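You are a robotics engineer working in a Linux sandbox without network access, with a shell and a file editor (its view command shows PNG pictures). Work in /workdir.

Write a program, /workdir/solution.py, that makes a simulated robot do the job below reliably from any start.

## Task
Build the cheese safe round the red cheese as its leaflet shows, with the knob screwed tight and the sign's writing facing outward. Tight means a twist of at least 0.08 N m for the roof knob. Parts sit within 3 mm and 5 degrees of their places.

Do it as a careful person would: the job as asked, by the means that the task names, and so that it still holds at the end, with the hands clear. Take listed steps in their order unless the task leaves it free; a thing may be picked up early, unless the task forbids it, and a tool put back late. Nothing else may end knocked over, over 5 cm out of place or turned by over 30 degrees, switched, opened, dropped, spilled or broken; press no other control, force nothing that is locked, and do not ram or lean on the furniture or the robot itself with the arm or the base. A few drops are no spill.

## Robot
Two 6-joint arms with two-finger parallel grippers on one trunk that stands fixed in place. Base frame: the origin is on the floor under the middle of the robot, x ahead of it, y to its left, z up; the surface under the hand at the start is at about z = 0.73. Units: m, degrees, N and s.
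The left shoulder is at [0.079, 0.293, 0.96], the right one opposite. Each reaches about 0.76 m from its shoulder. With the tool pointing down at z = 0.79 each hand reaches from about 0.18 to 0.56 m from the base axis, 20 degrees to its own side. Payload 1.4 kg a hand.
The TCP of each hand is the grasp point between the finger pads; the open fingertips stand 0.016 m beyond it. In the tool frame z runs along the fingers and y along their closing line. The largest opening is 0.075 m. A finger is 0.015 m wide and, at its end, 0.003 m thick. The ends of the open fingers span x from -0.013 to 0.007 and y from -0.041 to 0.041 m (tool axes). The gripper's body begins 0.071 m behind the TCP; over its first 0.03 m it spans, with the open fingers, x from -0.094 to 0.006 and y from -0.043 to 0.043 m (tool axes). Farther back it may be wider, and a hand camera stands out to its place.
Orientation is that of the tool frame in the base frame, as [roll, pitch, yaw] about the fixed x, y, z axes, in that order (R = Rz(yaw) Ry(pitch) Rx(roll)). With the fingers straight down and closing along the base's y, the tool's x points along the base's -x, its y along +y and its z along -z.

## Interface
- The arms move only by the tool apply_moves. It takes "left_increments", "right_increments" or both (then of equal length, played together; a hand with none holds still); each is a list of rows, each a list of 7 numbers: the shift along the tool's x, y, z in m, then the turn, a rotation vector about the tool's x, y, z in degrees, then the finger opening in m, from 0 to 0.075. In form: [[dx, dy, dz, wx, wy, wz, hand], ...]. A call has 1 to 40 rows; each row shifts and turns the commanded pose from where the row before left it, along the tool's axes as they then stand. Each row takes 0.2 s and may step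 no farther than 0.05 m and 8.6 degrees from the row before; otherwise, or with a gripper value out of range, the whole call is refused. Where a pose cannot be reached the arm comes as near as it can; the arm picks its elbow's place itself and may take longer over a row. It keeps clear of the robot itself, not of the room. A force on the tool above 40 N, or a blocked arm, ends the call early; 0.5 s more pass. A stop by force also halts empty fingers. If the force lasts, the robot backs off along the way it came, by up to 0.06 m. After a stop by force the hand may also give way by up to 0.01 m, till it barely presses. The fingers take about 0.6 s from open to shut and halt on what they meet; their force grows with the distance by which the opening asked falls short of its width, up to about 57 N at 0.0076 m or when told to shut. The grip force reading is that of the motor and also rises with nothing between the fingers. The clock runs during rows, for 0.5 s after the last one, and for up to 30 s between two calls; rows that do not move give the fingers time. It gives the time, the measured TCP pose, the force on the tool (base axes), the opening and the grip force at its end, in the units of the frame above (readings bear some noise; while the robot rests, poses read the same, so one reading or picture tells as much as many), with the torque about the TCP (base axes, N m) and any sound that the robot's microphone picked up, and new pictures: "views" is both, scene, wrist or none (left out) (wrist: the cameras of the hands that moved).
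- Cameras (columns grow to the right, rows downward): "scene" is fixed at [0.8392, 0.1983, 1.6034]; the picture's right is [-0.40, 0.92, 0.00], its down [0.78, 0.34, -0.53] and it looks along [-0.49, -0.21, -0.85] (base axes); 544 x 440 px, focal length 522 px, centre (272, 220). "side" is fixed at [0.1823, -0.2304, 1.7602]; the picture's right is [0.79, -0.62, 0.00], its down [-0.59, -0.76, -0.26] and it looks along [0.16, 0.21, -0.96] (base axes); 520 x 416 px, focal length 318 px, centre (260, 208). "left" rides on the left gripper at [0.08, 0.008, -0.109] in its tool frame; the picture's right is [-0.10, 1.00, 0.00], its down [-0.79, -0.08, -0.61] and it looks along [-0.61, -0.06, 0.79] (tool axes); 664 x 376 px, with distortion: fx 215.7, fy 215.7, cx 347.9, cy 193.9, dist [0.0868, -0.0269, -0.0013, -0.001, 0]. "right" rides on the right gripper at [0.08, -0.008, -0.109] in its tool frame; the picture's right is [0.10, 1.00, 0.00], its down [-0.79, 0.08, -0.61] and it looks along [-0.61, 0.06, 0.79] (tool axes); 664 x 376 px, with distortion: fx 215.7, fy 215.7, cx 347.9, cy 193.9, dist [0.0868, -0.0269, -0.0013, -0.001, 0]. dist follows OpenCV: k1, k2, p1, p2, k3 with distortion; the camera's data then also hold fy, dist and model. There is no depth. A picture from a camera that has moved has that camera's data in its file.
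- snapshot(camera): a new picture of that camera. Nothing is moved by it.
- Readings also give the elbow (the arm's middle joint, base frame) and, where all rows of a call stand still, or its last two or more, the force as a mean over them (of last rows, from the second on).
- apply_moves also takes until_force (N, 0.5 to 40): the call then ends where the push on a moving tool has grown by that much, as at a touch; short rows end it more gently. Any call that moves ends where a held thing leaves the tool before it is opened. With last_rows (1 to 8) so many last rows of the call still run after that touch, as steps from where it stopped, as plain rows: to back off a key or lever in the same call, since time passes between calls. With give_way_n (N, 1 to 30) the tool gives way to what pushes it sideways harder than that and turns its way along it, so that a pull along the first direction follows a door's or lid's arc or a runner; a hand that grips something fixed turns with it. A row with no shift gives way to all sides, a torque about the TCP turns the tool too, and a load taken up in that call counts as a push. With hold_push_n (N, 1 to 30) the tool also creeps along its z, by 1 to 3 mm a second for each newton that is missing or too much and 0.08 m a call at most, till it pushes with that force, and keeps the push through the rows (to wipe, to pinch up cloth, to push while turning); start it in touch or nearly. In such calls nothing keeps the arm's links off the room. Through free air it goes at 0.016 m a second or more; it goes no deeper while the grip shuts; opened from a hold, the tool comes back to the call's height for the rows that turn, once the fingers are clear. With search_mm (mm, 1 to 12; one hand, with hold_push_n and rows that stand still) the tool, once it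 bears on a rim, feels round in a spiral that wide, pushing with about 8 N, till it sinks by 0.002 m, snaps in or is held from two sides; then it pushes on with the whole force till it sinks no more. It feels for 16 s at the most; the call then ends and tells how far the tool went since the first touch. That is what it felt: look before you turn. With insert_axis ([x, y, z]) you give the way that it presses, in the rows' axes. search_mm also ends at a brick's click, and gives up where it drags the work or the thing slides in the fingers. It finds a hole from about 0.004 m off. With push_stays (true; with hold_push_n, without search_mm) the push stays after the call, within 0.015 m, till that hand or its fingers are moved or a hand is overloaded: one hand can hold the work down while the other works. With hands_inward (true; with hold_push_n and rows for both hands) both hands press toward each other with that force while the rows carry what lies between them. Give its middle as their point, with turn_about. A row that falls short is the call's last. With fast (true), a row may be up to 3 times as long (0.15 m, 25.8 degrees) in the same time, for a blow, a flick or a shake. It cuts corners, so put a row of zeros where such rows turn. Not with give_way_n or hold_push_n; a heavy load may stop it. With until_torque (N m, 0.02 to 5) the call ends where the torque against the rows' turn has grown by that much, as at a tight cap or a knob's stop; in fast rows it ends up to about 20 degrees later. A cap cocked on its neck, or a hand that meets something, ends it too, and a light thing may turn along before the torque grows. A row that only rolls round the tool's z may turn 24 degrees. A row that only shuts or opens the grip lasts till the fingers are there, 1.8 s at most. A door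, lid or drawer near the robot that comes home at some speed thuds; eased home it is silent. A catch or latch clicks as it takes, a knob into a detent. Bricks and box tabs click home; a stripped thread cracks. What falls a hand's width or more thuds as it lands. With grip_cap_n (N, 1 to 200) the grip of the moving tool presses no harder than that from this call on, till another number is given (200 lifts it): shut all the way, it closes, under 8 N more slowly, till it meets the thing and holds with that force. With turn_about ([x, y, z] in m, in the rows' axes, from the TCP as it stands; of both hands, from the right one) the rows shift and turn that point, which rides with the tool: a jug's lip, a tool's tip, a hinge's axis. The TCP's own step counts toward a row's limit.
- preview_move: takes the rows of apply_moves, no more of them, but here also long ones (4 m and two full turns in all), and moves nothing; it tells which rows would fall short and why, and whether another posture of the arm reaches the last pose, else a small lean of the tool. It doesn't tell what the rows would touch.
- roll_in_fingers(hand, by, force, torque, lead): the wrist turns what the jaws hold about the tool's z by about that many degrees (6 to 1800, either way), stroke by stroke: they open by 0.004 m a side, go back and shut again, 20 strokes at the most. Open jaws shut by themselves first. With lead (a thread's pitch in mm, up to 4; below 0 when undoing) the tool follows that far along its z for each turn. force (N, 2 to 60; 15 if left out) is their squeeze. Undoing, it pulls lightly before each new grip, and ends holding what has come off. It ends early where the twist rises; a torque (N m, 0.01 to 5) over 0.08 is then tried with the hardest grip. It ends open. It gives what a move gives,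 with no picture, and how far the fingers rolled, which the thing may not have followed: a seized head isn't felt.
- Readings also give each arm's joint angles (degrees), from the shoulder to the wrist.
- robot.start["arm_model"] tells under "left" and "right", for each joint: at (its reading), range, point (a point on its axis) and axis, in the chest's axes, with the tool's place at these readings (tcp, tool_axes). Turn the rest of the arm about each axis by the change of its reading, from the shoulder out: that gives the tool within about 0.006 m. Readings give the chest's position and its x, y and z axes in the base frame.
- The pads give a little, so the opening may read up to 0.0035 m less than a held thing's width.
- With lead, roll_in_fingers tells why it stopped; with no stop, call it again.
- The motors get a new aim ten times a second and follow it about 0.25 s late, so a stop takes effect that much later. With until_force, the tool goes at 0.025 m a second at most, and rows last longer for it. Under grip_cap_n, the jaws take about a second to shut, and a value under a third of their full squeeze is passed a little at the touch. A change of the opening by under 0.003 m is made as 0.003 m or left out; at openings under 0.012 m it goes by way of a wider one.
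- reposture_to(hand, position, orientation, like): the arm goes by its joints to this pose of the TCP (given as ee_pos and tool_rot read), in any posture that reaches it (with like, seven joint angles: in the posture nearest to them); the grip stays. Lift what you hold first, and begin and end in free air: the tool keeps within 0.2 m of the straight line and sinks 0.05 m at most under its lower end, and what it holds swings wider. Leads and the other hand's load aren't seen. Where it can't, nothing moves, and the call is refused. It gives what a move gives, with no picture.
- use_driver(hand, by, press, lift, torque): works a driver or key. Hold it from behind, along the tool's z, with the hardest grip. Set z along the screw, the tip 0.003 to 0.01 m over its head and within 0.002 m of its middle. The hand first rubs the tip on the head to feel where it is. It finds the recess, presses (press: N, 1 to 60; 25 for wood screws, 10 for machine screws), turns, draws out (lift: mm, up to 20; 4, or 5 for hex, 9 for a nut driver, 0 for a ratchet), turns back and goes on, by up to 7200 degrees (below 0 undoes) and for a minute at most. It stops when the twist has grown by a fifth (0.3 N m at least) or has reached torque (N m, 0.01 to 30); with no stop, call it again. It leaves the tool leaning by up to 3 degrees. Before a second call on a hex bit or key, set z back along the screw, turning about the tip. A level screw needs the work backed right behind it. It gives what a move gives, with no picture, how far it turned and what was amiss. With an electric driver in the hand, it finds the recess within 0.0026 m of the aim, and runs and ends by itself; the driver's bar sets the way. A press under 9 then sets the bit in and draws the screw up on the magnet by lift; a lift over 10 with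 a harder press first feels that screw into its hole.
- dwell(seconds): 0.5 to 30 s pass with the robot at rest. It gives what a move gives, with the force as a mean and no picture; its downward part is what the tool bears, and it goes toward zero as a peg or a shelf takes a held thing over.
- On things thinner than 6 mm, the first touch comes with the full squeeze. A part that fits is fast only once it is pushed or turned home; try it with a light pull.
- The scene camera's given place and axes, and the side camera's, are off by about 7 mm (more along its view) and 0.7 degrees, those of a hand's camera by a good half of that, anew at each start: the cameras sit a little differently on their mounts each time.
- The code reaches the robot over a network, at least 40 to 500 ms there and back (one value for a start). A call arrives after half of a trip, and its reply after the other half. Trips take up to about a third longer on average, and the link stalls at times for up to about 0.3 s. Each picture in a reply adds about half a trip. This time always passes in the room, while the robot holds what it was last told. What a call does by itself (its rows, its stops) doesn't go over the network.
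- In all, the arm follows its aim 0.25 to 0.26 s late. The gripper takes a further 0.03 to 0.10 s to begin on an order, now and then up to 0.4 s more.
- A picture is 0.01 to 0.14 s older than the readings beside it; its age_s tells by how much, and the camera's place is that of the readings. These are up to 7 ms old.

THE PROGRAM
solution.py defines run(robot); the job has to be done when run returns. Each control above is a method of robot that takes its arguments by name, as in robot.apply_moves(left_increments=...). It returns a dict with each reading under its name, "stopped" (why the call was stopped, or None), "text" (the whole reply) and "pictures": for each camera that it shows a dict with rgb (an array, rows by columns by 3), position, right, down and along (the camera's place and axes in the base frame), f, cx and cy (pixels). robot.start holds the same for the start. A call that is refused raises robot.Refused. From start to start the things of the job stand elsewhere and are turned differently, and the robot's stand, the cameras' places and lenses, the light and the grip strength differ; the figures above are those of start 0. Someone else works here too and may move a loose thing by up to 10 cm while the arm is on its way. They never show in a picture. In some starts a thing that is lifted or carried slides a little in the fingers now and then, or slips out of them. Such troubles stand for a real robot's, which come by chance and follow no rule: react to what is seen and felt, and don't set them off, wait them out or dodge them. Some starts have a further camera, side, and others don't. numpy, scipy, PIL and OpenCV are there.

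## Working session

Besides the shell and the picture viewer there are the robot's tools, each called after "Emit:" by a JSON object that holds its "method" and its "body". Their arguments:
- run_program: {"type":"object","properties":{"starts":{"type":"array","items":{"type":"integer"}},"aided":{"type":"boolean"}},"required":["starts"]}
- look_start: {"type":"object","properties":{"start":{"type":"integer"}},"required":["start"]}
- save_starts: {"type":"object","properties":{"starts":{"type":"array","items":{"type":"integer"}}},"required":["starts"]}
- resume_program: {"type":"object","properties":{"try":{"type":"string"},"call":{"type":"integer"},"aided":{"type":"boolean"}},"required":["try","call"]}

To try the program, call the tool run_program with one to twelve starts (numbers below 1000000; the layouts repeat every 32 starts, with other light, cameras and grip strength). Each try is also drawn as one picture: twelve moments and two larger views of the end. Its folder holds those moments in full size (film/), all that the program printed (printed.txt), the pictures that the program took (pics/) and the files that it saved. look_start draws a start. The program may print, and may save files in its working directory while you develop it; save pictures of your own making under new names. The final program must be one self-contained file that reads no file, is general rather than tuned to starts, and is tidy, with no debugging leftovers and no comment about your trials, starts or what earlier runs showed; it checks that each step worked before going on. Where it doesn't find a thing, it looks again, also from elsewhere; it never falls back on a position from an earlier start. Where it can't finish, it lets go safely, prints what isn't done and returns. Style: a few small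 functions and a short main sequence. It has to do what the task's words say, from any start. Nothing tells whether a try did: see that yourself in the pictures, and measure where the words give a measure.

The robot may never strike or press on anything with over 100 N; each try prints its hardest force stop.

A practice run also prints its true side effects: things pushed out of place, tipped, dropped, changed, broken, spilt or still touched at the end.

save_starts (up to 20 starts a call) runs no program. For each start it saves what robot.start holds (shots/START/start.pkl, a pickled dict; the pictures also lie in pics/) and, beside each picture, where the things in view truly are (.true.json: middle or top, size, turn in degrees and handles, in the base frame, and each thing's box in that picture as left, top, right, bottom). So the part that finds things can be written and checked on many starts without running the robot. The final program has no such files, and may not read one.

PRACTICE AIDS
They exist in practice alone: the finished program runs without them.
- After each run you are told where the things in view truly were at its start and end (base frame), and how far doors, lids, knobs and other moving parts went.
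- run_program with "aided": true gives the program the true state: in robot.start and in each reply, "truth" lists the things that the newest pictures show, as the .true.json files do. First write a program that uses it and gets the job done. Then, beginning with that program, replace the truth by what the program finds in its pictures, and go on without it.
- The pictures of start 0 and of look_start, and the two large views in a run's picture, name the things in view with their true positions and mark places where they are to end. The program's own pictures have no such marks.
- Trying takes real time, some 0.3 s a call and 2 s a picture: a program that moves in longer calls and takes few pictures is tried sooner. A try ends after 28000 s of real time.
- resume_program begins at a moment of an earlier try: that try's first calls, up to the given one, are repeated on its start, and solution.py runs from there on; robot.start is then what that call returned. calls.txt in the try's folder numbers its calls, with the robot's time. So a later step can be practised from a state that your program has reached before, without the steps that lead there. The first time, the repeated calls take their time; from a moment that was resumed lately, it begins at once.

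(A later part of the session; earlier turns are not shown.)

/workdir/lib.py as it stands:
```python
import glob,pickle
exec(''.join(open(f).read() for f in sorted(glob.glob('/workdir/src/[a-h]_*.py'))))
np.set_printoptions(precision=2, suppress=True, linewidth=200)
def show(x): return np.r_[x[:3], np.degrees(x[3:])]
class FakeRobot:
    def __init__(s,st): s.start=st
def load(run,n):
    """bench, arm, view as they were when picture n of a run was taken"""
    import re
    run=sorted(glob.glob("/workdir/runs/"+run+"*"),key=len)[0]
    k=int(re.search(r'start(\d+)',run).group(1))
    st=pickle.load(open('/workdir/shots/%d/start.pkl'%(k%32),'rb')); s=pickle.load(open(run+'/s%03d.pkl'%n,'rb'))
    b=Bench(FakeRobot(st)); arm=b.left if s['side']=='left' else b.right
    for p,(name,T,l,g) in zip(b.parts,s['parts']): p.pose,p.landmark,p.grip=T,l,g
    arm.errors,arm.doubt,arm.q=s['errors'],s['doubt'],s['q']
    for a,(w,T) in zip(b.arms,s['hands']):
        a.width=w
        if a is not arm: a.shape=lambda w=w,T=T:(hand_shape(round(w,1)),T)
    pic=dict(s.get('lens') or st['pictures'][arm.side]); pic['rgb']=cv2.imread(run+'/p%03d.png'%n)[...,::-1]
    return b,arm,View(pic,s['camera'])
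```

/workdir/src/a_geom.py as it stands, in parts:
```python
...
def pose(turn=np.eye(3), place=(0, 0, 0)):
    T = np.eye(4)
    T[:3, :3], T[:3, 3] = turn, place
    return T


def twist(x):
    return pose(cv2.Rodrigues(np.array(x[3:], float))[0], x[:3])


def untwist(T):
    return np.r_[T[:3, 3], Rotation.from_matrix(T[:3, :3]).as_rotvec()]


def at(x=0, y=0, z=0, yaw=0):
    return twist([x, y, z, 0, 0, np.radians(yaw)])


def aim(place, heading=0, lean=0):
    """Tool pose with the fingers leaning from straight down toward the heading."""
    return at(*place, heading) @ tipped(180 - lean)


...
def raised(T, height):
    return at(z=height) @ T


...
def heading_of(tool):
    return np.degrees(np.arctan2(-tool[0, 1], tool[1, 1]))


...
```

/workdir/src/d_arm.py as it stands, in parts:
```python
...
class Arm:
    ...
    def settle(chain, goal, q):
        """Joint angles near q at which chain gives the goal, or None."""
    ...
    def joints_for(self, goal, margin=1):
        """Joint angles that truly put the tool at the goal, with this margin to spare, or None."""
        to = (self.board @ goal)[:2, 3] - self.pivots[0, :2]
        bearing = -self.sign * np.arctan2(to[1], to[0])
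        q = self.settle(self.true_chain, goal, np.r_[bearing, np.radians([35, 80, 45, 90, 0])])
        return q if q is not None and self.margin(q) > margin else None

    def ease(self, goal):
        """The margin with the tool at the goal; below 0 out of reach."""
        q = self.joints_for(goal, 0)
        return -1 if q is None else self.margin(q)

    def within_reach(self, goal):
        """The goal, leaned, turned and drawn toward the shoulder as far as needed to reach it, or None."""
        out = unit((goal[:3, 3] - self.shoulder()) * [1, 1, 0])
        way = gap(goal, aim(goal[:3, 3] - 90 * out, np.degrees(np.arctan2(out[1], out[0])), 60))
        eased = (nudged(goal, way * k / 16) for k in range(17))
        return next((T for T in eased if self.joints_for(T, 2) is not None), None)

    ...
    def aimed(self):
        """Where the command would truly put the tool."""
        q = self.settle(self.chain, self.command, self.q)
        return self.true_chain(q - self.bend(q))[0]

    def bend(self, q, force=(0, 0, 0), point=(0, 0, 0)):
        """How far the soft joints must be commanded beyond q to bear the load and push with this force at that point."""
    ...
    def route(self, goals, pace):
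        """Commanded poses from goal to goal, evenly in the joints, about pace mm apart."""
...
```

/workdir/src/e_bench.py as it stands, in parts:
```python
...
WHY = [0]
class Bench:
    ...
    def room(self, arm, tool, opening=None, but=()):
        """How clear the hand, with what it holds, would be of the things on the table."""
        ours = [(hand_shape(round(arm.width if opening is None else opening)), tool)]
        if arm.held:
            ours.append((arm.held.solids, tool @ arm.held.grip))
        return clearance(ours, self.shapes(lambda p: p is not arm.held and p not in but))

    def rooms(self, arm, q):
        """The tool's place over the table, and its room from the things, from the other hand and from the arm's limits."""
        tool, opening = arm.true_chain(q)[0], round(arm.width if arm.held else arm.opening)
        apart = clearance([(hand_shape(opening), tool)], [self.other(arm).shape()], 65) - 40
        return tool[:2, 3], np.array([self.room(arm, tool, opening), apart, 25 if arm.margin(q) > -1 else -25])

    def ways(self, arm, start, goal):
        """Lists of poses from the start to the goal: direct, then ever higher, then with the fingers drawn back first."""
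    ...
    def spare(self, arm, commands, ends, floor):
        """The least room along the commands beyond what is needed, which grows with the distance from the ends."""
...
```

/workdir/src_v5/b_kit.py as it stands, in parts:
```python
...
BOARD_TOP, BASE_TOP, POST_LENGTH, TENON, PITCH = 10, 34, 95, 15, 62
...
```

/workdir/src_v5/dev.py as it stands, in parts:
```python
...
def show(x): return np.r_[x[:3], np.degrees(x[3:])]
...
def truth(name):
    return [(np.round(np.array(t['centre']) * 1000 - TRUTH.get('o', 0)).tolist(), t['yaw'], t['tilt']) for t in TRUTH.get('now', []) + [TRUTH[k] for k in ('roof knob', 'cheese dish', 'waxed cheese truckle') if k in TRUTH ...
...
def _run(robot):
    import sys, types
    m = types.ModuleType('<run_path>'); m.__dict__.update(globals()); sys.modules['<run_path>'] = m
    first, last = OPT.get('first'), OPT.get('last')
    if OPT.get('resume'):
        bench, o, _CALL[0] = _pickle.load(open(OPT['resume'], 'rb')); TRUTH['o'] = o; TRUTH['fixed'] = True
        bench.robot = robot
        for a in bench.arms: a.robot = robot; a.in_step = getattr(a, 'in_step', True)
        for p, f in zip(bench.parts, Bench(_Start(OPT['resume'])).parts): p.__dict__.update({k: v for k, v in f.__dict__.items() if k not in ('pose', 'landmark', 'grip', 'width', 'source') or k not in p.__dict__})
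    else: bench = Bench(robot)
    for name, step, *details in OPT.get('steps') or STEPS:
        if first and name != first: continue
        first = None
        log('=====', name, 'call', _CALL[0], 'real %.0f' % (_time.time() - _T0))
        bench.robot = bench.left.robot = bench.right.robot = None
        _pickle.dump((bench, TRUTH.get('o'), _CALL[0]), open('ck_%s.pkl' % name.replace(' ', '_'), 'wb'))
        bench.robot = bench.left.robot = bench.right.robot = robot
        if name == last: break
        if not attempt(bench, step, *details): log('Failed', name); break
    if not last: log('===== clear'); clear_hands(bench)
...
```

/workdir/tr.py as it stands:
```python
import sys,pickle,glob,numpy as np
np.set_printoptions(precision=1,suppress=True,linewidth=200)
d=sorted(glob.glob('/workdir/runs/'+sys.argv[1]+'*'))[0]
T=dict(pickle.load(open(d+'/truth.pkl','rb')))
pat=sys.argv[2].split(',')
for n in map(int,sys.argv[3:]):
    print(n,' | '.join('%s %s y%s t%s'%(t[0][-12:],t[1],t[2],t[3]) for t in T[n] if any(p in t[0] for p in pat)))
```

```bash
cd /workdir; awk '/===== roof/,/===== knob/' runs/027_start33/dev.log | grep -v " rows \|picture\|look m" | cut -c1-200 | sed 's/  */ /g' | head -70
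```

```text
[489] ===== roof call 489 real 882
[489] grip roof right [-4. -2. 30.] lean 25 head 20 19 merit 34
[489] travel left spare 0.0 16 False
[491] travel right spare 0.0 7 False
[493] fit 99 refit:roof m 0.82 n 268 s 0.5 [ 0.05 -0.05 -0.14 0.08 -0.04 0.02]
[493] hover roof [ 0.04 -0.08 -0.15 0.08 -0.04 0.02] true-believed [-0.1 0.1 -0.8] yaw -90.0 tilt 0
[498] gripped roof 4.5
[501] follow 102 roof m 0.84 [ 0.02 0.12 -0.01 -0.05 -0.13 0.36] true-believed [ 0.3 -0.2 -0.4] yaw -90.0 tilt 2 0.84/305 0.84/306 0.50/305 0.06/302 0.84/305 0.84/306
[501] travel right spare 0.0 16 False
[505] fit 103 refit:base m 0.81 n 111 s 0.4 [ 0.07 0.23 0. 0. 0. -0.04]
[506] fit 104 watch m 0.59 n 735 s 0.8 [ 0.41 0.27 0.35 -0.02 -0.13 0.08]
[506] follow 103 roof m 0.79 [ 0.11 -0.09 -0.3 0.2 -0.08 0.09] true-believed [-0.1 0.7 -0.5] yaw -91.0 tilt 0 0.79/492 0.79/492 0.79/488 0.24/567 0.79/492 0.79/492
[507] step [ 1.29 0.45 7.53 0.06 -0.04 0.06] level 5
[508] step [ 0.99 0.21 4.42 0.17 -0.36 0.06] level 0
[509] step [ 0.64 0.56 -1.18 0.16 -0.29 -0.04] level -5
[510] step [ 0.7 0.73 -1.48 0.45 -0.64 -0.06] level -10
[510] sink [ 0.7 0.73 -1.48 0.45 -0.64 -0.06] level -10 true-believed [ 0.1 -0.1 -4.5] yaw -90.0 tilt 0
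[511] press [ 1.01 -0.14 -0.32 0.3 -0.39 -0.11]
[511] tried 4.7 true-believed [-0.2 -0.3 -5.2] yaw -90.0 tilt 0
[512] step [ 1.31 0.37 6.92 -0.08 0.01 0.16] level 5
[513] step [ 0.97 -0.02 3.21 0.04 -0.39 0.06] level 0
[514] step [ 0.25 -0.3 -0.35 0.16 -0.47 0.1 ] level -5
[515] step [ 1.37 0.35 -0.91 0.27 -0.86 0.11] level -10
[515] sink [ 1.37 0.35 -0.91 0.27 -0.86 0.11] level -10 true-believed [-0.7 -0.5 -5.1] yaw -90.0 tilt 0
[516] press [ 1.28 -0.44 -0.36 -0.09 -0.25 -0.09]
[516] tried 5.2 true-believed [-0.7 0.2 -4.7] yaw -90.0 tilt 0
[517] step [ 1.19 0.72 7.55 -0.02 -0.12 0.05] level 5
[518] step [ 1.11 0.25 0.07 -0.02 -0.11 0.14] level 0
[519] step [ 1.38 0.74 -0.33 0.35 -0.43 0.17] level -5
[520] step [ 0.31 1.85 -0.32 0.41 -0.62 0.28] level -10
[520] sink [ 0.31 1.85 -0.32 0.41 -0.62 0.28] level -10 true-believed [-0.6 -0.7 -5.7] yaw -90.0 tilt 0
[521] press [ 0.85 0.28 -1.09 0.28 -0.14 0.17]
[521] tried 5.1 true-believed [-1.2 0.9 -5.6] yaw -90.0 tilt 0
[522] step [ 0.56 -0.38 5.4 -0.09 0.16 0.13] level 5
[523] step [-0.91 0.45 0.6 -0.09 0.16 0.23] level 0
[524] step [-0.04 -0.49 -0.79 0.05 -0.01 0.18] level -5
[525] step [ 0.01 -0.11 -0.79 0.22 -0.27 0.12] level -10
[525] sink [ 0.01 -0.11 -0.79 0.22 -0.27 0.12] level -10 true-believed [-0.4 -0.8 -5.2] yaw -90.0 tilt 0
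[526] press [-0.42 -0.8 -0.39 0.05 -0.01 0.18]
[526] tried 5.3 true-believed [-0.1 -0.2 -5.8] yaw -90.0 tilt 0
[527] step [ 1.6 0.24 6.77 -0.09 -0.16 0.19] level 5
[528] step [ 1.08 1.9 4.84 0.27 -0.47 0.23] level 0
[529] step [ 2.36 0.67 4.55 0.81 -1.05 0.11] level -5
[529] sink [ 2.36 0.67 4.55 0.81 -1.05 0.11] level -5 true-believed [-1.3 1.4 -6.5] yaw -90.0 tilt 3
[530] press [ 0.92 -0.09 -1.19 0.14 0. 0.02]
[530] tried 9.9 true-believed [-0.1 0. -5.4] yaw -89.0 tilt 3
[533] fit 105 refit:base m 0.63 n 128 s 0.3 [ 0.08 0.03 -0. 0. 0. 0.08]
[534] fit 106 watch m 0.62 n 745 s 1.0 [ 0.36 -0.29 0.52 -0. -0.15 0.15]
[534] follow 105 roof m 0.81 [-0.11 0.88 -4.91 1.84 -0.08 1.47] true-believed [-0.3 0.8 -0.5] yaw -89.0 tilt 2 0.81/462 0.81/462 0.81/461 0.31/531 0.81/461 0.81/461
[535] step [ 0.17 -0.67 1.45 -0.26 0.13 -0.05] level 5
[536] step [ 0.43 0.43 -1.57 -0.08 -0.16 -0.01] level 0
[537] step [ 0.44 1.53 -4.43 0.14 -0.22 -0.03] level -5
[538] step [ 0.67 1.53 -5.95 0.31 -0.5 -0.09] level -10
[539] step [ 0.57 1.89 -6.4 0.57 -0.75 -0. ] level -16
[539] sink [ 0.57 1.89 -6.4 0.57 -0.75 -0. ] level -16 true-believed [ 0.1 -0.9 0.4] yaw -90.0 tilt 0
[540] press [-0.69 1.69 -0.64 0.25 -0.24 -0.1 ]
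[540] tried -0.5 true-believed [ 0.3 -0.8 1. ] yaw -91.0 tilt 0
[544] fit 107 refit:base m 0.79 n 15 s 0.4 [-0.04 0.14 -0. -0. -0. -0.18]
[544] fit 107 refit:roof m 0.81 n 257 s 1.1 [ 1.56 -0.18 0.18 0.04 0.06 0.05]
[544] settled roof 0.8121603770979086 [ 1.55 -0.17 0.18 0.04 0.06 0.05] true-believed [0.1 0.6 0.3] yaw -91.0 tilt 0
[544] ===== knob call 544 real 989
```

```bash
cd /workdir; python3 - <<'E'
import json,glob,numpy as np,pickle,re
np.set_printoptions(precision=0,suppress=True,linewidth=200)
for k in range(32):
    tr={}
    for f in glob.glob('shots/%d/pics/*.true.json'%k):
        for t in json.load(open(f))['things']: tr[t['name']]=t
    o=np.array(tr['green work board']['centre'])*[1000,1000,0]+[45,-12,730]
    print(k,o[:2],*['%s%s t%d'%(n[-4:],np.array(tr[n]['centre'])*1000-o,tr[n]['tilt']) for n in('cheese dish','waxed cheese truckle','roof knob') if n in tr])
for d in sorted(glob.glob('runs/02[67]*')):
    T=pickle.load(open(d+'/truth.pkl','rb')); last={}
    print(d[-11:],end=' ')
    for n,ts in T[:30]:
        for t in ts:
            if t[0] in('cheese dish','waxed cheese truckle','roof knob'):
                if t[0] not in last: print(t[0][-4:],t[1],t[3],end=' ')
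                elif t[1][2]<32 and last[t[0]][2]<32 and np.abs(t[1]-last[t[0]]).max()>8: print('| pic',n,t[0][-4:],'->',t[1],t[3],end=' ')
                last[t[0]]=t[1]
    print()
E
```

```text
0 [485. -22.] dish[-145. -153.   20.] t0 ckle[-144. -358.   21.] t0 knob[-200.    0.   25.] t0
1 [535. -22.] dish[-143. -175.   20.] t0 ckle[-166. -279.   31.] t0 knob[-126.  165.   25.] t0
2 [535. -22.] dish[-159. -162.   20.] t0 ckle[-179. -340.   26.] t15 knob[-217.  151.   15.] t0
3 [535. -72.] dish[-145. -153.   20.] t0 ckle[-141. -311.   31.] t0 knob[-205.   56.   25.] t0
4 [535. -22.] dish[-145. -153.   20.] t0 ckle[-129. -344.   25.] t13 knob[-169.   49.   25.] t0
5 [535.  28.] dish[-134. -142.   20.] t0 ckle[-170. -348.   21.] t0 knob[-177.  -46.   25.] t0
6 [485. -22.] dish[-145. -153.   20.] t0 ckle[-103. -307.   31.] t0 knob[-160.   26.   25.] t0
7 [535. -22.] dish[-145. -153.   20.] t0 ckle[-169. -300.   31.] t0 knob[-206.  -76.   25.] t0
8 [535. -22.] dish[-158.  -71.   20.] t0 ckle[-184. -343.   26.] t14 knob[-222.  297.   15.] t0
9 [535. -72.] dish[-158.  -96.   20.] t0 ckle[-148. -339.   26.] t15 knob[-116.  165.   25.] t0
10 [535.  28.] dish[-118. -152.   20.] t0 ckle[-153. -311.   31.] t0 knob[-170.   32.   25.] t0
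11 [535. -72.] dish[-157. -166.   20.] t0 ckle[-124. -350.   21.] t0 knob[-138.  164.   25.] t0
12 [535. -22.] dish[-145. -153.   20.] t0 ckle[-183. -332.   27.] t20 knob[-219. -103.   15.] t0
13 [485. -72.] dish[-145. -153.   20.] t0 ckle[-201. -333.   27.] t19 knob[-222.  139.   15.] t0
14 [535. -22.] dish[-131. -157.   20.] t0 ckle[-138. -343.   26.] t14 knob[-221.   34.   15.] t0
15 [535. -72.] dish[-145. -153.   20.] t0 ckle[-181. -288.   31.] t0 knob[-198.   56.   25.] t0
16 [ 535. -122.] dish[-145. -153.   20.] t0 ckle[ -85. -348.   21.] t0 knob[-221.   84.   15.] t0
17 [535.  28.] dish[-124. -170.   20.] t0 ckle[-155. -351.   21.] t0 knob[-203.  -43.   25.] t0
18 [485. -22.] dish[-145. -153.   20.] t0 ckle[-101. -249.   31.] t0 knob[-169.  -66.   25.] t0
19 [535. -72.] dish[-116. -162.   20.] t0 ckle[-126. -283.   31.] t0 knob[-219.  202.   15.] t0
20 [535. -72.] dish[-145. -153.   20.] t0 ckle[-179. -279.   31.] t0 knob[-179.  -41.   25.] t0
21 [485.  28.] dish[-145. -153.   20.] t0 ckle[-134. -359.   21.] t0 knob[-167.  -52.   25.] t0
22 [485. -72.] dish[-159. -173.   20.] t0 ckle[-103. -350.   21.] t0 knob[-206.   53.   25.] t0
23 [485. -72.] dish[-159.  -98.   20.] t0 ckle[-208. -330.   28.] t24 knob[-175.   20.   25.] t0
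24 [ 435. -122.] dish[-145. -153.   20.] t0 ckle[-118. -358.   21.] t0 knob[-207.    5.   25.] t0
25 [535. -22.] dish[-145. -153.   20.] t0 ckle[-127. -242.   31.] t0 knob[-192.  -41.   25.] t0
26 [535. -22.] dish[-132. -169.   20.] t0 ckle[-112. -295.   31.] t0 knob[  7. 165.  25.] t0
27 [535. -72.] dish[-145. -153.   20.] t0 ckle[-175. -328.   28.] t25 knob[-162.  -52.   25.] t0
28 [ 435. -122.] dish[-145. -153.   20.] t0 ckle[-129. -347.   21.] t0 knob[-189.  -70.   25.] t0
29 [535. -72.] dish[-145. -153.   20.] t0 ckle[-116. -337.   26.] t16 knob[-181.   49.   25.] t0
30 [535. -22.] dish[-145. -153.   20.] t0 ckle[-174. -351.   21.] t0 knob[-175.   50.   25.] t0
31 [535. -72.] dish[-143. -163.   20.] t0 ckle[-174. -274.   31.] t0 knob[-223.  -59.   14.] t69
026_start16 dish [-145. -153.   20.] 0 ckle [ -85. -348.   21.] 0 knob [-221.   84.   15.] 0 
026_start21 dish [-145. -153.   20.] 0 ckle [-134. -359.   21.] 0 knob [-167.  -52.   25.] 0 
026_start24 dish [-145. -153.   20.] 0 ckle [-118. -358.   21.] 0 knob [-207.    5.   25.] 0 
/026_start5 dish [-134. -142.   20.] 0 ckle [-170. -348.   21.] 0 knob [-177.  -46.   25.] 0 
027_start32 dish [-145. -153.   20.] 0 ckle [-144. -358.   21.] 0 knob [-200.    0.   25.] 0 
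027_start33 dish [-143. -175.   20.] 0 ckle [-166. -279.   31.] 0 knob [-126.  165.   25.] 0 
027_start35 dish [-145. -153.   20.] 0 ckle [-141. -311.   31.] 0 knob [-205.   56.   25.] 0 
027_start36 dish [-145. -153.   20.] 0 ckle [-129. -344.   25.] 13 knob [-169.   49.   25.] 0 | pic 12 dish -> [-112. -179.   20.] 0 | pic 13 dish -> [ -97. -190.   20.] 0 
027_start42 dish [-118. -152.   20.] 0 ckle [-153. -311.   31.] 0 knob [-170.   32.   25.] 0 | pic 25 knob -> [-150.  -34.   24.] 68 
027_start54 dish [-159. -173.   20.] 0 ckle [-103. -350.   21.] 0 knob [-206.   53.   25.] 0 | pic 7 dish -> [-116. -232.   20.] 0 
027_start58 dish [-132. -169.   20.] 0 ckle [-112. -295.   31.] 0 knob [  7. 165.  25.] 0 
027_start60 dish [-145. -153.   20.] 0 ckle [-129. -347.   21.] 0 knob [-189.  -70.   25.] 0 
```

```bash
cd /workdir; cat > ck.py <<'E'
from lib import *
import lib,sys,types
G=lib.__dict__
G['log']=lambda *a:print('  ',*a); G['off']=lambda p:''; G['truth']=lambda n:''; G['OPT']={}
m=types.ModuleType('<run_path>'); m.__dict__.update(G); sys.modules['<run_path>']=m
def ck(run,step):
    d=sorted(glob.glob('/workdir/runs/'+run+'*'),key=len)[0]
    return pickle.load(open(d+'/ck_%s.pkl'%step.replace(' ','_'),'rb'))[0]
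E
cat > t23.py <<'E'
from ck import *
b=ck('027_start42','screen 1'); arm=b.left; part=b.screens[0]; k=0
print(np.degrees(arm.errors[6:12]), np.degrees(arm.limits).T)
seats = [b.base.pose@at(yaw=(0, -90, 90, 180)[k]) @ at(PITCH, 0, BASE_TOP, yaw) for yaw in (0, 180)]
for shift in (0,18,30):
  for s in (-1,1):
    for lean in range(10,81,10):
        g=aim((0, -s * shift, 88), 90 * s, lean)
        T=part.pose@g
        f=lambda T,r:(round(arm.ease(T)),round(arm.ease(raised(T,r))),round(b.room(arm,T,26,[part])))
        print(shift,s,lean,f(T,40),f(seats[0]@g,118),f(seats[1]@g,118))
E
OMP_NUM_THREADS=1 python3 t23.py
```

```text
[-1.07 -0.07 -0.6  -2.08  0.24  0.73] [[-148.  -88.   23.  -88.    2. -118.]
 [ 173.  118.  175.   88.  178.  118.]]
0 -1 10 (26, 18, 18) (-1, -1, 19) (-1, -1, 19)
0 -1 20 (26, 18, 16) (-1, -1, 25) (-1, -1, 25)
0 -1 30 (24, 16, 16) (14, -1, 25) (-1, -1, 25)
0 -1 40 (19, 13, 14) (26, -1, 21) (-1, -1, 21)
0 -1 50 (12, 8, 13) (34, -1, 15) (-1, -1, 15)
0 -1 60 (3, -1, 10) (29, 17, 10) (-1, -1, 9)
0 -1 70 (-1, -1, 6) (19, 19, 0) (-1, -1, -1)
0 -1 80 (-1, -1, 4) (10, 9, -8) (-1, -1, -9)
0 1 10 (25, 17, 18) (-1, -1, 19) (-1, -1, 19)
0 1 20 (23, 15, 16) (-1, -1, 25) (-1, -1, 25)
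0 1 30 (19, 12, 12) (-1, -1, 25) (14, -1, 25)
0 1 40 (14, 6, 11) (-1, -1, 21) (26, -1, 21)
0 1 50 (6, -1, 11) (-1, -1, 15) (34, -1, 15)
0 1 60 (-1, -1, 5) (-1, -1, 9) (29, 17, 10)
0 1 70 (-1, -1, -2) (-1, -1, -1) (19, 19, 0)
0 1 80 (-1, -1, -12) (-1, -1, -9) (10, 9, -8)
18 -1 10 (26, 18, 18) (-1, -1, 22) (-1, -1, 23)
18 -1 20 (25, 17, 16) (-1, -1, 18) (-1, -1, 19)
18 -1 30 (21, 15, 16) (18, -1, 15) (-1, -1, 15)
18 -1 40 (16, 11, 14) (26, -1, 12) (-1, -1, 12)
18 -1 50 (9, 4, 13) (33, -1, 9) (-1, -1, 8)
18 -1 60 (-1, -1, 10) (29, 13, 4) (-1, -1, 3)
18 -1 70 (-1, -1, 9) (18, 18, 3) (-1, -1, 2)
18 -1 80 (-1, -1, 10) (9, 9, 3) (-1, -1, 2)
18 1 10 (25, 17, 18) (-1, -1, 23) (-1, -1, 22)
18 1 20 (21, 14, 16) (-1, -1, 19) (-1, -1, 18)
18 1 30 (17, 10, 16) (-1, -1, 15) (18, -1, 15)
18 1 40 (11, 3, 11) (-1, -1, 12) (26, -1, 12)
18 1 50 (2, -1, 11) (-1, -1, 8) (33, -1, 9)
18 1 60 (-1, -1, -4) (-1, -1, 3) (29, 13, 4)
18 1 70 (-1, -1, -8) (-1, -1, 2) (18, 18, 3)
18 1 80 (-1, -1, -12) (-1, -1, 2) (9, 9, 3)
30 -1 10 (26, 18, 18) (-1, -1, 12) (-1, -1, 12)
30 -1 20 (24, 16, 16) (5, -1, 10) (-1, -1, 10)
30 -1 30 (19, 13, 16) (18, -1, 8) (-1, -1, 7)
30 -1 40 (14, 9, 14) (25, -1, 5) (-1, -1, 5)
30 -1 50 (7, 1, 13) (31, -1, 2) (-1, -1, 2)
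30 -1 60 (-1, -1, 12) (28, 10, 2) (-1, -1, 2)
30 -1 70 (-1, -1, 12) (18, 18, 2) (-1, -1, 2)
30 -1 80 (-1, -1, 12) (8, 8, 2) (-1, -1, 2)
30 1 10 (24, 16, 18) (-1, -1, 12) (-1, -1, 12)
30 1 20 (20, 13, 16) (-1, -1, 10) (5, -1, 10)
30 1 30 (15, 8, 16) (-1, -1, 7) (18, -1, 8)
30 1 40 (9, 1, 14) (-1, -1, 5) (25, -1, 5)
30 1 50 (-1, -1, 11) (-1, -1, 2) (31, -1, 2)
30 1 60 (-1, -1, -6) (-1, -1, 2) (28, 10, 2)
30 1 70 (-1, -1, -14) (-1, -1, 2) (18, 18, 2)
30 1 80 (-1, -1, -12) (-1, -1, 2) (8, 8, 2)
```

```bash
cd /workdir; cat > t24.py <<'E'
from ck import *
b=ck('027_start42','screen 1'); arm=b.left
base=b.base.pose
print((arm.board@twist(arm.errors[:6]))[:3,3])
def e(T,r): return min(arm.ease(T),arm.ease(raised(T,r)))
for k in range(4):
    part=b.screens[k]
    for shift in (-18,0,18):
        s=-1
        print(k,shift,[ (round(e(part.pose@aim((0,-s*shift,88),90*s,l),40)),round(b.room(arm,part.pose@aim((0,-s*shift,88),90*s,l),26,[part]))) for l in (45,50,55,60,65)])
T=b.screens[0].pose@aim((0,0,88),-90,55); print(np.degrees(arm.joints_for(raised(T,40),-10)))
for dx,dy in ((0,0),(-10,0),(-20,0),(-30,0),(0,15),(0,-15),(-10,12)):
    for shift in (-18,0,18):
        seat=at(dx,dy)@base@at(PITCH,0,BASE_TOP)
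        print(dx,dy,shift,[round(e(seat@aim((0,shift,88),-90,l),118)) for l in (35,40,45,50,55,60)],[round(e(seat@aim((0,shift,88),-90,l),108)) for l in (35,40,45,50,55,60)])
E
OMP_NUM_THREADS=1 python3 t24.py
```

```text
[546.67  37.08 724.5 ]
0 -18 [(14, 14), (12, 13), (8, 11), (4, 10), (-1, 8)]
0 0 [(11, 14), (8, 13), (4, 12), (-1, 10), (-1, 8)]
0 18 [(8, 14), (4, 13), (-1, 12), (-1, 10), (-1, 8)]
1 -18 [(18, 14), (14, 13), (10, 11), (5, 10), (-1, 8)]
1 0 [(14, 14), (11, 13), (6, 12), (1, 10), (-1, 8)]
1 18 [(11, 14), (7, 13), (2, 12), (-1, 10), (-1, 8)]
2 -18 [(17, 14), (13, 13), (8, 11), (3, 10), (-1, 8)]
2 0 [(13, 14), (9, 13), (4, 12), (-1, 10), (-1, 8)]
2 18 [(9, 14), (5, 13), (-1, 12), (-1, 10), (-1, 8)]
3 -18 [(15, 14), (11, 13), (6, 11), (-1, 10), (-1, 8)]
3 0 [(11, 14), (6, 13), (1, 12), (-1, 10), (-1, 8)]
3 18 [(7, 14), (2, 13), (-1, 12), (-1, 10), (-1, 8)]
[ -11.4    53.71   60.26   83.96   36.28 -109.81]
0 0 -18 [-1, -1, -1, -1, 7, 17] [-1, -1, -1, -1, 12, 21]
0 0 0 [-1, -1, -1, -1, 7, 17] [-1, -1, -1, 1, 13, 20]
0 0 18 [-1, -1, -1, -1, 7, 13] [-1, -1, -1, 2, 11, 16]
-10 0 -18 [-1, -1, -1, 8, 18, 25] [-1, -1, -1, 13, 21, 27]
-10 0 0 [-1, -1, -1, 9, 15, 21] [-1, -1, 4, 13, 18, 24]
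-10 0 18 [-1, -1, -1, 7, 12, 17] [-1, -1, 5, 11, 15, 20]
-20 0 -18 [-1, -1, 8, 16, 22, 28] [-1, 1, 12, 19, 24, 30]
-20 0 0 [-1, -1, 8, 14, 19, 24] [-1, 5, 11, 17, 22, 27]
-20 0 18 [-1, 0, 7, 12, 16, 20] [-1, 5, 10, 15, 19, 23]
-30 0 -18 [-1, 6, 13, 19, 25, 30] [1, 10, 16, 22, 27, 30]
-30 0 0 [-1, 7, 12, 17, 22, 27] [4, 10, 15, 20, 25, 29]
-30 0 18 [0, 6, 11, 15, 19, 23] [5, 10, 14, 18, 22, 25]
0 15 -18 [-1, -1, -1, -1, 8, 17] [-1, -1, -1, 1, 13, 21]
0 15 0 [-1, -1, -1, -1, 7, 14] [-1, -1, -1, 2, 11, 17]
0 15 18 [-1, -1, -1, -1, 4, 9] [-1, -1, -1, 2, 8, 12]
0 -15 -18 [-1, -1, -1, -1, 5, 17] [-1, -1, -1, -1, 11, 21]
0 -15 0 [-1, -1, -1, -1, 7, 17] [-1, -1, -1, -1, 13, 21]
0 -15 18 [-1, -1, -1, -1, 7, 16] [-1, -1, -1, 1, 13, 19]
-10 12 -18 [-1, -1, -1, 9, 16, 22] [-1, -1, 3, 13, 19, 25]
-10 12 0 [-1, -1, -1, 8, 13, 19] [-1, -1, 5, 11, 16, 21]
-10 12 18 [-1, -1, -1, 6, 10, 14] [-1, -1, 4, 9, 13, 17]
```

```bash
cd /workdir; cat > t25.py <<'E'
from ck import *
out=[]
for d in sorted(glob.glob('runs/02[3-7]*')):
    fs=sorted(glob.glob(d+'/ck_*.pkl'),key=lambda f:__import__('os').path.getmtime(f))
    best=None
    for f in fs:
        try: b,o,c=pickle.load(open(f,'rb'))
        except Exception as e: continue
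        if best is None or c>best[2]: best=b,o,c
    if not best or best[1] is None or best[2]<200: continue
    b,o,c=best
    row={}
    for a in b.arms:
        T=a.board@twist(a.errors[:6]); T[:3,3]-=o
        row[a.side]=(T,a.errors.copy())
        print(d[-11:],a.side[0],show(untwist(T)).round(1),np.degrees(a.errors[6:12]).round(1))
    out.append((d[-2:],row))
pickle.dump(list(dict(out).values()),open('errs.pkl','wb')); print(len(dict(out)))
E
OMP_NUM_THREADS=1 python3 t25.py | sed 's/  */ /g'
```

```text
024_start16 l [-13. 11.9 -1.4 -0.1 1. 1.2] [-2.1 2.3 -2.9 7. -0.1 -4.9]
024_start16 r [ 1. -18.6 -9.8 0. 1.2 -2.5] [-2.4 0.7 -0.2 0.3 0.2 3.4]
024_start24 l [ 2.9 6.3 -9. 0.1 1.5 1.4] [-0.8 1.2 -0.5 0.4 0.8 3.1]
024_start24 r [-27.8 23.7 -2.1 -0.1 0.7 3.5] [ 3.2 -0.3 0.2 2.6 -1.1 1.4]
026_start16 l [-44.7 -21.7 2.5 -0.1 0.9 -3.2] [ 2.2 1.7 -2.8 7.2 -0.1 -5.1]
026_start16 r [ -6.9 -0.3 -10.4 0.1 1.5 -0.3] [-0.2 0.8 -0.1 0.3 0.1 3.5]
026_start21 l [-6.5 2.1 -2.1 -0.2 0.6 0.4] [-0.6 0.5 -0.6 1.7 -0.6 -0.7]
026_start21 r [14.7 -1.8 -4.6 0.1 0.3 -0.3] [-0.2 0.1 -0.1 -3.5 -0.1 -2.6]
026_start24 l [ 6.1 7.2 -5.1 -0. 1.1 1.6] [-1.1 0.7 -0.7 0.7 0.7 3. ]
026_start24 r [-19.7 7.1 -2.7 -0. 0.8 0.9] [ 0.6 0. 0.2 2.6 -1.2 1.3]
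/026_start5 l [-11.7 13.1 2.3 0.5 0.1 1.5] [-1.5 -0.1 -1.1 5.5 0.6 2.9]
/026_start5 r [ 1.7 -14.6 -9.1 0.1 1.1 -1.3] [-1.2 0.6 -0.2 0.2 1.2 -2.9]
027_start32 l [20. 23. -3.1 -0.1 0.3 3.1] [-3.1 -0.3 -0. -1.4 0.1 -0. ]
027_start32 r [-14.3 9.5 -7.6 0.2 1.4 0.4] [-0.2 0.5 0.1 1.3 -2.2 5.8]
027_start33 l [17.9 20.5 -4.9 0. 0.6 2.2] [-2.5 -0.2 -0.5 -1.9 -0.5 -1.2]
027_start33 r [ 0.7 -16.5 -8.1 -0.1 1.1 -1.7] [-1.3 0.4 -0.3 0.6 1.1 -2.5]
027_start36 l [ 2.7 3.9 -2.2 0. 0.1 0.2] [ 0.4 -0.4 -0.2 -0.7 2. -0.9]
027_start36 r [-0.6 11.7 -2.5 -0. 0.2 1.1] [ 1.3 -0.4 -0.1 -1.5 0.4 2.2]
027_start42 l [11.7 9.1 -5.5 -0.1 0.8 1.3] [-1.1 -0.1 -0.6 -2.1 0.2 0.7]
027_start42 r [-12.9 3.1 -6.2 0. 1.1 0.2] [ 0.4 0.5 -0.5 1.5 0.2 0.3]
027_start54 l [-5.7 16.4 -1.7 0.1 1. 2.2] [-2.7 1.5 -1.7 5.5 -0.4 1.2]
027_start54 r [-20.4 2.1 -3.9 -0.2 1. 0.6] [ 1.1 0.6 -0.3 3.6 1.8 -1.2]
027_start58 l [15.7 6.5 -2.1 -0.2 0.3 0.9] [-1.6 -0.2 -0.6 -2.6 -2.6 -3.9]
027_start58 r [ 24.6 -27.1 -6.7 -0.1 0.6 -2.7] [-2.1 0.1 -0.3 -2.9 2.5 -2.2]
027_start60 l [-22.2 -8.5 -2.3 -0.2 1. -0.9] [ 0.6 0.5 -0.4 2.6 -1. 0.5]
027_start60 r [-14.3 -2. -5.2 -0.1 1.1 0.8] [ 1. 0.1 0.4 1.1 1.7 -5.1]
11
```

```bash
cd /workdir; for s in 32 33 36 54 58 60; do echo == $s; ./sm.sh 027_start$s | grep "^post\|^screen" | grep "!!\| T-\|F" | cut -c1-330; done; grep -h "travel.*spare -" runs/027_start*/dev.log | cut -c1-200 | sed 's/  */ /g; s/array//g'; grep -n -B12 "no clear way" runs/027_start32/dev.log | cut -c1-180 | sed 's/  */ /g'; grep -B8 "sign is not seated" runs/027_start32/dev.log | cut -c1-150
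```

```text
== 32
post 4@216 T-14.0 !!@217 no clear way for the left arm; R0.1 -0 s0.7(0.6 -0.0 -0.0) tb[-0.6 0.1 0.8]t0
== 33
screen 3@341 T-4.5 R0.6 -1 s0.9(-0. 0.1 0.0) tb[0.9 -0.3 -0.1]t0
screen 4@374 R0.1 95 4 F92:-4.6 R-0.2 95 94 95 95 95 R0.2 95 94 95 95 94 R0.3 -0 s0.9(0.4 0.0 0.0) tb[0.1 0. -0.1]t0
== 36
== 54
post 4@185 T-11.7 R0.8 -0 s0.8(-0.2 0.1 -0.1) tb[0.3 0.5 0.8]t0
== 58
post 4@283 F64:-11.7 R-0.1 -0 s0.6(0.6 0.4 0.0) tb[0. 0.4 0.7]t0
screen 3@389 T-5.0 R0.0 -1 s0.8(-0.1 -0.2 0.0) tb[0.8 -0.7 -0.1]t0
screen 4@423 F92:-4.8 R0.3 -1 s0.8(0.9 0.0 -0.0) tb[-0.2 0.1 0. ]t0
== 60
[217] travel left spare -14.0 None None
[342] travel left spare -4.5 22 (([-81.8 , 158.06]), ([13.47, 25. , 25. ]), ([18., 0., 0.]))
[186] travel left spare -11.7 15 (([ 2.4 , 100.56]), ([ 6.25, 25. , 25. ]), ([18., 0., 0.]))
[390] travel left spare -5.0 22 (([-86.32, 165.17]), ([12.96, 25. , 25. ]), ([18., 0., 0.]))
472-[214] left 3 rows tool [-95.05 -28.24 103.48] lag [ 0.06 -2.44 3.07] F [ 0.5 -0.6 1.5] w 44.2 t 474.4
473-[215] left 8 rows tool [-96.88 -28.16 141.76] lag [-1.84 0.06 -6.61] F [-1.7 3.6 -2. ] w 44.2 t 477.0
474-[216] picture 56 left
475-[216] fit 56 look m 0.72 n 894 s 0.9 [-0.73 -1.13 -0.57 0.03 -0.11 0.07]
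476-[216] fit 56 refit:base m 0.65 n 805 s 0.1 [ 0.1 -0.01 -0. 0. -0. 0.03]
477-[216] fit 56 refit:post m 0.72 n 186 s 0.9 [ 0.29 -0.29 -0.13 -0.04 -0.18 0.14]
478-[216] settled post 0.7153857865181851 [ 0.42 -0.32 -0.13 -0.04 -0.18 0.14] true-believed [0.4 0.4 0.9] yaw 0.0 tilt 0
479-[216] ===== post 4 call 216 real 439
480-[216] grip post left [ 0. 0. 74.] lean 15 head -0 0 merit 35
481-[216] travel right spare 0.0 2 False
482-[217] right 2 rows tool [ -73.62 -189.39 159.09] lag [-2.54 -0.39 -0.89] F [-2.9 -1.5 -1.5] w 0.0 t 481.8
483-[217] travel left spare -14.0 None None
484:[217] trouble no clear way for the left arm
[658]    fit 131 refit:base m 0.83 n 50 s 0.7 [-0.01 -0.72  0.    0.   -0.   -0.04]
[658]    fit 131 refit:sign m 0.33 n 95 s 1.3 [-0.75  0.15 -0.05 -0.04 -0.13  0.04]
[658] settled sign None [0. 0. 0. 0. 0. 0.] true-believed [1. 0. 0.] yaw -90.0 tilt 0
[659] picture 132 right
[659]    fit 132 look m 0.73 n 631 s 0.9 [ 0.51  0.74  0.01  0.07 -0.06  0.01]
[659]    fit 132 refit:base m 0.71 n 837 s 1.6 [ 0.49  1.51  0.    0.    0.   -0.12]
[659]    fit 132 refit:sign m 0.00 n 0 s 0.0 [0. 0. 0. 0. 0. 0.]
[659] settled sign None [0. 0. 0. 0. 0. 0.] true-believed [1. 0. 0.] yaw -90.0 tilt 0
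[659] trouble the sign is not seated
```

```bash
cd /workdir; awk '/===== screen 4/,/===== roof/' runs/027_start33/dev.log | grep  "sink\|rim\|follow\|grip \|watch\|refit\|settled\|picture" | cut -c1-150 | sed 's/  */ /g; s/true-believed/tb/' | head -70; python3 tr.py 027_start33 post 90 92 94 96 98 | cut -c1-300
```

```text
[374] grip screen left [ 0. 0. 88.] lean 25 head -90 -91 merit 34
[376] picture 86 left
[376] fit 86 refit:screen m 0.80 n 109 s 0.3 [ 0.07 -0.14 -0.01 0.14 0. -0.03]
[379] picture 87 left
[382] picture 88 left
[384] picture 89 left
[384] follow 89 screen m 0.77 [ 0.97 -0.1 -0.03 0.18 -0.13 -0.07] tb [-0.3 0.3 -0.1] yaw -90.0 tilt 0 0.77/165 0.78/164 0.76/152 0.54
[388] picture 90 left
[388] fit 90 refit:base m 0.65 n 539 s 0.1 [-0.06 0. -0. -0. -0. -0.01]
[389] picture 91 right
[389] fit 91 watch m 0.76 n 703 s 0.6 [ 0.09 0.37 -0.1 0.1 -0.08 -0.08]
[389] follow 90 screen m 0.86 [ 0.12 0.37 -0.02 -0.16 -0.07 -0.15] tb [ 0.2 -0.4 0.3] yaw -91.0 tilt 0 0.86/320 0.87/323 0.66/294 0.65
[394] sink [ 0.26 -0.83 -0.07 -0.25 -0.3 0.28] level -8 tb [0.7 0.3 0.1] yaw -90.0 tilt 1
[394] rim 0.1
[398] sink [ 3.7 -2.57 -0.09 -0.83 -0.66 0.31] level -10 tb [ 0.6 -0.4 0.1] yaw -90.0 tilt 1
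[408] sink [ 2.03 -2.3 -90.95 -0.57 -0.38 0.27] level -111 tb [-0.2 0.8 -4.1] yaw -90.0 tilt 0
[411] picture 92 left
[411] fit 92 refit:base m 0.67 n 544 s 0.1 [-0.02 -0.04 -0. -0. -0. -0.02]
[412] picture 93 right
[412] fit 93 watch m 0.74 n 693 s 0.7 [-0.34 0.08 0.12 0.1 -0.07 0.13]
[412] follow 92 screen m 0.89 [ 0.04 1.03 -4.67 0.55 -0.05 0.04] tb [-0.3 0.4 -0.1] yaw -91.0 tilt 1 0.89/307 0.89/305 0.74/298 0.69
[417] sink [ 0.92 0.01 0.17 -0.3 -0.38 -0.03] level -8 tb [-0.8 -0.6 -0.2] yaw -91.0 tilt 0
[417] rim -0.2
[421] sink [ 3.8 -2.23 -0.09 -0.78 -0.9 0.39] level -10 tb [-0.3 -0.3 0.1] yaw -90.0 tilt 1
[425] sink [ 0.22 -0.69 -0.84 -0.5 -0.18 0.43] level -10 tb [-0.6 -0.6 0.8] yaw -90.0 tilt 0
[429] sink [ 0.68 -4.22 -0.26 -1.31 0.09 0.06] level -10 tb [-0.6 0.5 0.3] yaw -91.0 tilt 1
[433] sink [ 2.88 -3.22 -0.12 -1.08 -0.99 0.08] level -10 tb [-0.2 0.1 0.1] yaw -91.0 tilt 1
[437] sink [ 1.28 -3.58 -0.25 -1. -0.54 0.06] level -10 tb [-0. 1.2 0.2] yaw -91.0 tilt 1
[440] picture 94 left
[440] fit 94 refit:base m 0.68 n 536 s 0.6 [-0.03 -0.11 -0. -0. -0. 0.16]
[441] picture 95 right
[441] fit 95 watch m 0.75 n 693 s 0.8 [ 0.16 0.6 0.07 0.07 -0.06 0.11]
[441] follow 94 screen m 0.89 [-0.01 1.4 0.42 0.75 0.02 -0.04] tb [-0.1 -0. -0.3] yaw -91.0 tilt 1 0.89/329 0.89/322 0.71/306 0.68
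[446] sink [ 0.82 -1.35 -0.19 -0.34 -0.25 0.18] level -8 tb [0.2 0. 0.2] yaw -90.0 tilt 0
[446] rim 0.2
[450] sink [ 2.35 -4.3 -0. -1.02 -0.71 0.06] level -10 tb [-0.4 -0.3 0. ] yaw -90.0 tilt 1
[454] sink [ 1.86 -1.35 -0.62 -0.34 -0.62 0.33] level -10 tb [ 0.3 0.6 -0.4] yaw -90.0 tilt 1
[458] sink [-0.21 -4.5 0.43 -1.25 -0.36 0.06] level -10 tb [-0.4 0.4 -0.4] yaw -90.0 tilt 1
[462] sink [ 2.54 -3.49 0.18 -0.93 -0.8 -0.01] level -10 tb [ 0.1 0.7 -0.2] yaw -90.0 tilt 1
[466] sink [ 1.54 -0.05 -0.66 -0.44 -0.71 0.05] level -10 tb [0.2 0.3 0.7] yaw -90.0 tilt 1
[469] picture 96 left
[469] fit 96 refit:base m 0.64 n 518 s 0.1 [-0. 0.04 -0. -0. -0. -0.03]
[470] picture 97 right
[470] fit 97 watch m 0.76 n 694 s 0.6 [ 0.11 0.49 0.18 0.05 -0.07 0.03]
[470] follow 96 screen m 0.89 [ 0.12 1.56 -0.14 1.05 -0.06 0.2 ] tb [-0.1 -0.2 -0.3] yaw -90.0 tilt 1 0.89/329 0.88/330 0.70/303 0.70
[475] sink [ 0.69 -0.97 -0.31 -0.28 -0.27 0.38] level -8 tb [0.4 0.6 0.3] yaw -90.0 tilt 0
[475] rim 0.3
[485] sink [ 0.82 -1.37 -95.13 -0.29 -0.1 0.1 ] level -111 tb [0.1 1.1 0.1] yaw -91.0 tilt 0
[489] picture 98 left
[489] fit 98 refit:base m 0.66 n 901 s 0.1 [ 0.06 -0.04 -0. -0. 0. 0. ]
[489] fit 98 refit:screen m 0.99 n 81 s 1.2 [ 0.62 -0.01 0.09 0.02 0.23 0.03]
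[489] settled screen 0.9906356294561093 [0.43 0.01 0.09 0.02 0.23 0.03] tb [ 0.1 0. -0.1] yaw -91.0 tilt 0
90 corner post [-118.  129.   78.] y-92.0 t0 | corner post [-121.    5.   78.] y-1.0 t0 | corner post [  6. 127.  78.] y180.0 t0 | corner post [ 4.  2. 78.] y89.0 t0
92 corner post [-119.  129.   78.] y-92.0 t0 | corner post [-121.    5.   78.] y0.0 t0 | corner post [  6. 127.  78.] y180.0 t0 | corner post [ 4.  2. 78.] y89.0 t0
94 corner post [-119.  129.   78.] y-91.0 t0 | corner post [-120.    5.   78.] y-1.0 t0 | corner post [  6. 127.  78.] y180.0 t0 | corner post [ 4.  2. 78.] y89.0 t0
96 corner post [-118.  129.   78.] y-91.0 t0 | corner post [-120.    4.   78.] y-1.0 t0 | corner post [  6. 127.  78.] y180.0 t0 | corner post [ 4.  2. 78.] y89.0 t0
98 corner post [-118.  129.   78.] y-91.0 t0 | corner post [-120.    5.   78.] y-1.0 t0 | corner post [  6. 127.  78.] y180.0 t0 | corner post [ 4.  2. 78.] y89.0 t0
```

```bash
cd /workdir; cat > t26.py <<'E'
from ck import *
b=ck('027_start32','post 4'); arm=b.left
b.right.q=b.right.joints_for(b.right.within_reach(aim((-69,-190,160),30,35)))
goal=raised(b.posts[3].pose@aim((0,0,74),0,15),40)
goal=[raised(b.posts[3].pose@aim((0,0,74),h,15),40) for h in (0,90,180,270)]; goal=min(goal,key=lambda T:abs(heading_of(T)))
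arm.opening=43
end=arm.joints_for(goal,0); ends=[b.rooms(arm,q) for q in (arm.settle(arm.chain,arm.command,arm.q),end+arm.bend(end))]; print(ends)
for w in b.ways(arm,arm.aimed(),goal):
    print(len(w),round(max(T[2,3] for T in w)),round(b.spare(arm,arm.route(w,32),ends,-50),1),WHY[0])
E
OMP_NUM_THREADS=1 python3 t26.py | sed 's/array//g; s/  */ /g'
```

```text
[(([-93.93, -27.36]), ([ 8.97, 5.33, 25. ])), (([ 70., 307.]), ([ 9.26, 25. , 25. ]))]
1 142 -50 (([-86.63, -20.12]), ([ 3.6 , 5.35, 25. ]), ([9.56, 0. , 0. ]))
5 160 -50 (([-93.93, -27.36]), ([12.77, -2.87, 25. ]), ([6.47, 0. , 0. ]))
7 190 -50 (([-93.93, -27.36]), ([12.77, -2.87, 25. ]), ([6.47, 0. , 0. ]))
9 220 -50 (([-93.93, -27.36]), ([12.77, -2.87, 25. ]), ([6.47, 0. , 0. ]))
11 250 -50 (([-93.93, -27.36]), ([12.77, -2.87, 25. ]), ([6.47, 0. , 0. ]))
13 280 -50 (([-93.93, -27.36]), ([12.77, -2.87, 25. ]), ([6.47, 0. , 0. ]))
5 163 -50 (([-95.7 , -27.25]), ([ 9.21, -1.14, 25. ]), ([7.01, 0. , 0. ]))
5 163 -50 (([-95.7 , -27.25]), ([ 9.21, -1.14, 25. ]), ([7.01, 0. , 0. ]))
5 163 -50 (([-95.7 , -27.25]), ([ 9.21, -1.14, 25. ]), ([7.01, 0. , 0. ]))
7 190 -50 (([-95.7 , -27.25]), ([ 9.21, -1.14, 25. ]), ([7.01, 0. , 0. ]))
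9 220 -50 (([-95.7 , -27.25]), ([ 9.21, -1.14, 25. ]), ([7.01, 0. , 0. ]))
11 250 -50 (([-95.7 , -27.25]), ([ 9.21, -1.14, 25. ]), ([7.01, 0. , 0. ]))
13 280 -50 (([-95.7 , -27.25]), ([ 9.21, -1.14, 25. ]), ([7.01, 0. , 0. ]))
```

```bash
cd /workdir; for s in 32 33 36 54 58 60; do echo -n "$s: "; ./sm.sh 027_start$s | grep "^screen" | sed 's/ s[0-9N].*//; s/screen //; s/@[0-9]*//; s/R-\?[0-9.]*/R/g' | tr '\n' '|'; echo; done;  for s in 16 21 24 5; do echo -n "$s: "; ./sm.sh 026_start$s | grep "^screen" | sed 's/ s[0-9N].*//; s/screen //; s/@[0-9]*//; s/R-\?[0-9.]*/R/g' | tr '\n' '|'; echo; done; awk '/===== screen 4/,/===== roof/' runs/027_start33/dev.log | grep  "step\|tried\|rim" | cut -c1-60 | sed 's/  */ /g; s/true-believed.*//' | awk '{printf "%s ", $0} /tried|rim/{print ""}' | sed 's/\[[0-9]*\] step//g; s/level//g' | sed 's/\[ *\([^ ]*\) \([^ ]*\) \([^ ]*\) [^]]*\]/(\1 \2 \3)/g' | cut -c1-150
```

```text
32: 1 R 95 -0|2 R 94 -1|3 R -1|4 R 95 95 -0|
33: 1 R 94 96 -1|2 R 95 -2|3 T-4.5 R -1|4 R 95 4 F92:-4.6 R 95 94 95 95 95 R 95 94 95 95 94 R -0|
36: 1 R -1|2 R -1|3 R -1|4 R -0|
54: 1 R 94 96 -2|2 R -1|3 R -2|4 R 94 -2|
58: 1 R 94 -1|2 R -2|3 T-5.0 R -1|4 F92:-4.8 R -1|
60: 1 R 94 96 -1|2 R -1|3 R -1|4 R -1|
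16: 1 R -4|2 F78:-3.3 R -3|3 R 95 -2|4 R -3|
21: 1 R 95 94 -1|2 R -2|3 R 95 95 95 95 95 R 95 95 94 -1|4 R -1|
24: 1 R -1|2 R 5 F67:-7.5 R -1|3 R -2|4 R 94 94 -1|
5: 1 R -2|2 R -2|3 R -2|4 R -1|
 (-0.66 1.21 11.15)  12  (0.39 0. 6.58)  7  (-0.29 0.11 1.44)  2  (0.34 -0.1 0.08)  -3  (0.26 -0.83 -0.07)  -8 [394] rim 0.1 
 (-1.13 1.17 4.41)  5  (0.5 -0.13 1.16)  0  (2.31 -1.98 -0.38)  -5  (3.7 -2.57 -0.09)  -1 [398] tried 94.9  
 (-1.41 0.2 3.12)  5  (0.5 0.07 0.66)  0  (0.91 -0.39 -2.54)  -5  (0.23 0.25 -8.74)  -1  (0.89 -0.5 -14.03) le  (0.73 -0.31 -25.34) le  (1.05 -0.3 -40
 (-2.51 0.53 9.68)  12  (0.44 -0.52 7.51)  7  (-0.78 -1.05 2.28)  2  (0.57 0.12 -0.13)  -3  (0.92 0.01 0.17)  -8 [417] rim -0.2 
 (-1.35 0.21 2.37)  5  (0.85 -0.31 -0.09)  0  (2.68 -1.6 -0.12)  -5  (3.8 -2.23 -0.09)  -1 [421] tried 94.9  
 (-1.01 -0.82 2.55)  5  (-0.6 0.87 0.06)  0  (-0.89 0.28 -0.41)  -5  (0.22 -0.69 -0.84)  -1 [425] tried 94.2  
 (-1.6 -0.54 6.22)  5  (-0.78 -0.04 1.72)  0  (0.84 -1.4 0.47)  -5  (0.68 -4.22 -0.26)  -1 [429] tried 94.7  
 (-1.75 0.1 4.83)  5  (1.33 -0.78 3.08)  0  (1.81 -1.54 0.27)  -5  (2.88 -3.22 -0.12)  -1 [433] tried 94.9  
 (-0.57 0.33 2.65)  5  (1.27 0.45 0.8)  0  (0.8 -0.83 -0.13)  -5  (1.28 -3.58 -0.25)  -1 [437] tried 94.8  
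 (-1.3 -0.45 11.74)  12  (-0.48 0.42 7.64)  7  (0.82 -0.01 3.47)  2  (0.22 -0.71 -0.05)  -3  (0.82 -1.35 -0.19)  -8 [446] rim 0.2 
 (-1.59 0.63 2.49)  5  (0.57 -0.68 0.64)  0  (2.53 -1.84 0.4)  -5  (2.35 -4.3 -0.)  -1 [450] tried 95.0  
 (-0.21 0.58 4.66)  5  (0.48 -0.48 0.28)  0  (0.85 -0.09 0.07)  -5  (1.86 -1.35 -0.62)  -1 [454] tried 94.4  
 (-1.84 -0.65 2.26)  5  (-0.86 -0.45 0.67)  0  (0.06 -2.21 0.62)  -5  (-0.21 -4.5 0.43)  -1 [458] tried 95.4  
 (-0.18 0.98 4.69)  5  (0.17 -0.38 1.2)  0  (2.27 -2.53 0.57)  -5  (2.54 -3.49 0.18)  -1 [462] tried 95.2  
 (-0.5 -0.22 4.39)  5  (0.64 0.4 -0.42)  0  (1.01 -0.16 -0.43)  -5  (1.54 -0.05 -0.66)  -1 [466] tried 94.3  
 (-0.93 0.84 10.33)  12  (0.67 -0.07 7.68)  7  (-0.6 -0.36 1.87)  2  (1. 0.33 0.11)  -3  (0.69 -0.97 -0.31)  -8 [475] rim 0.3 
 (-0.48 0.63 4.37)  5  (0.51 0.45 0.59)  0  (-0.08 -0.86 -3.21)  -5  (-0.01 -0.69 -7.88)  -1  (-0.27 -0.88 -15.37) le  (0.04 -0.06 -25.14) le  (0.69 -
```

```bash
cd /workdir; python3 pv.py 027_start32 131 -c 1 -s 3 -r 200,60,520,300
```

```text
(no output)
```

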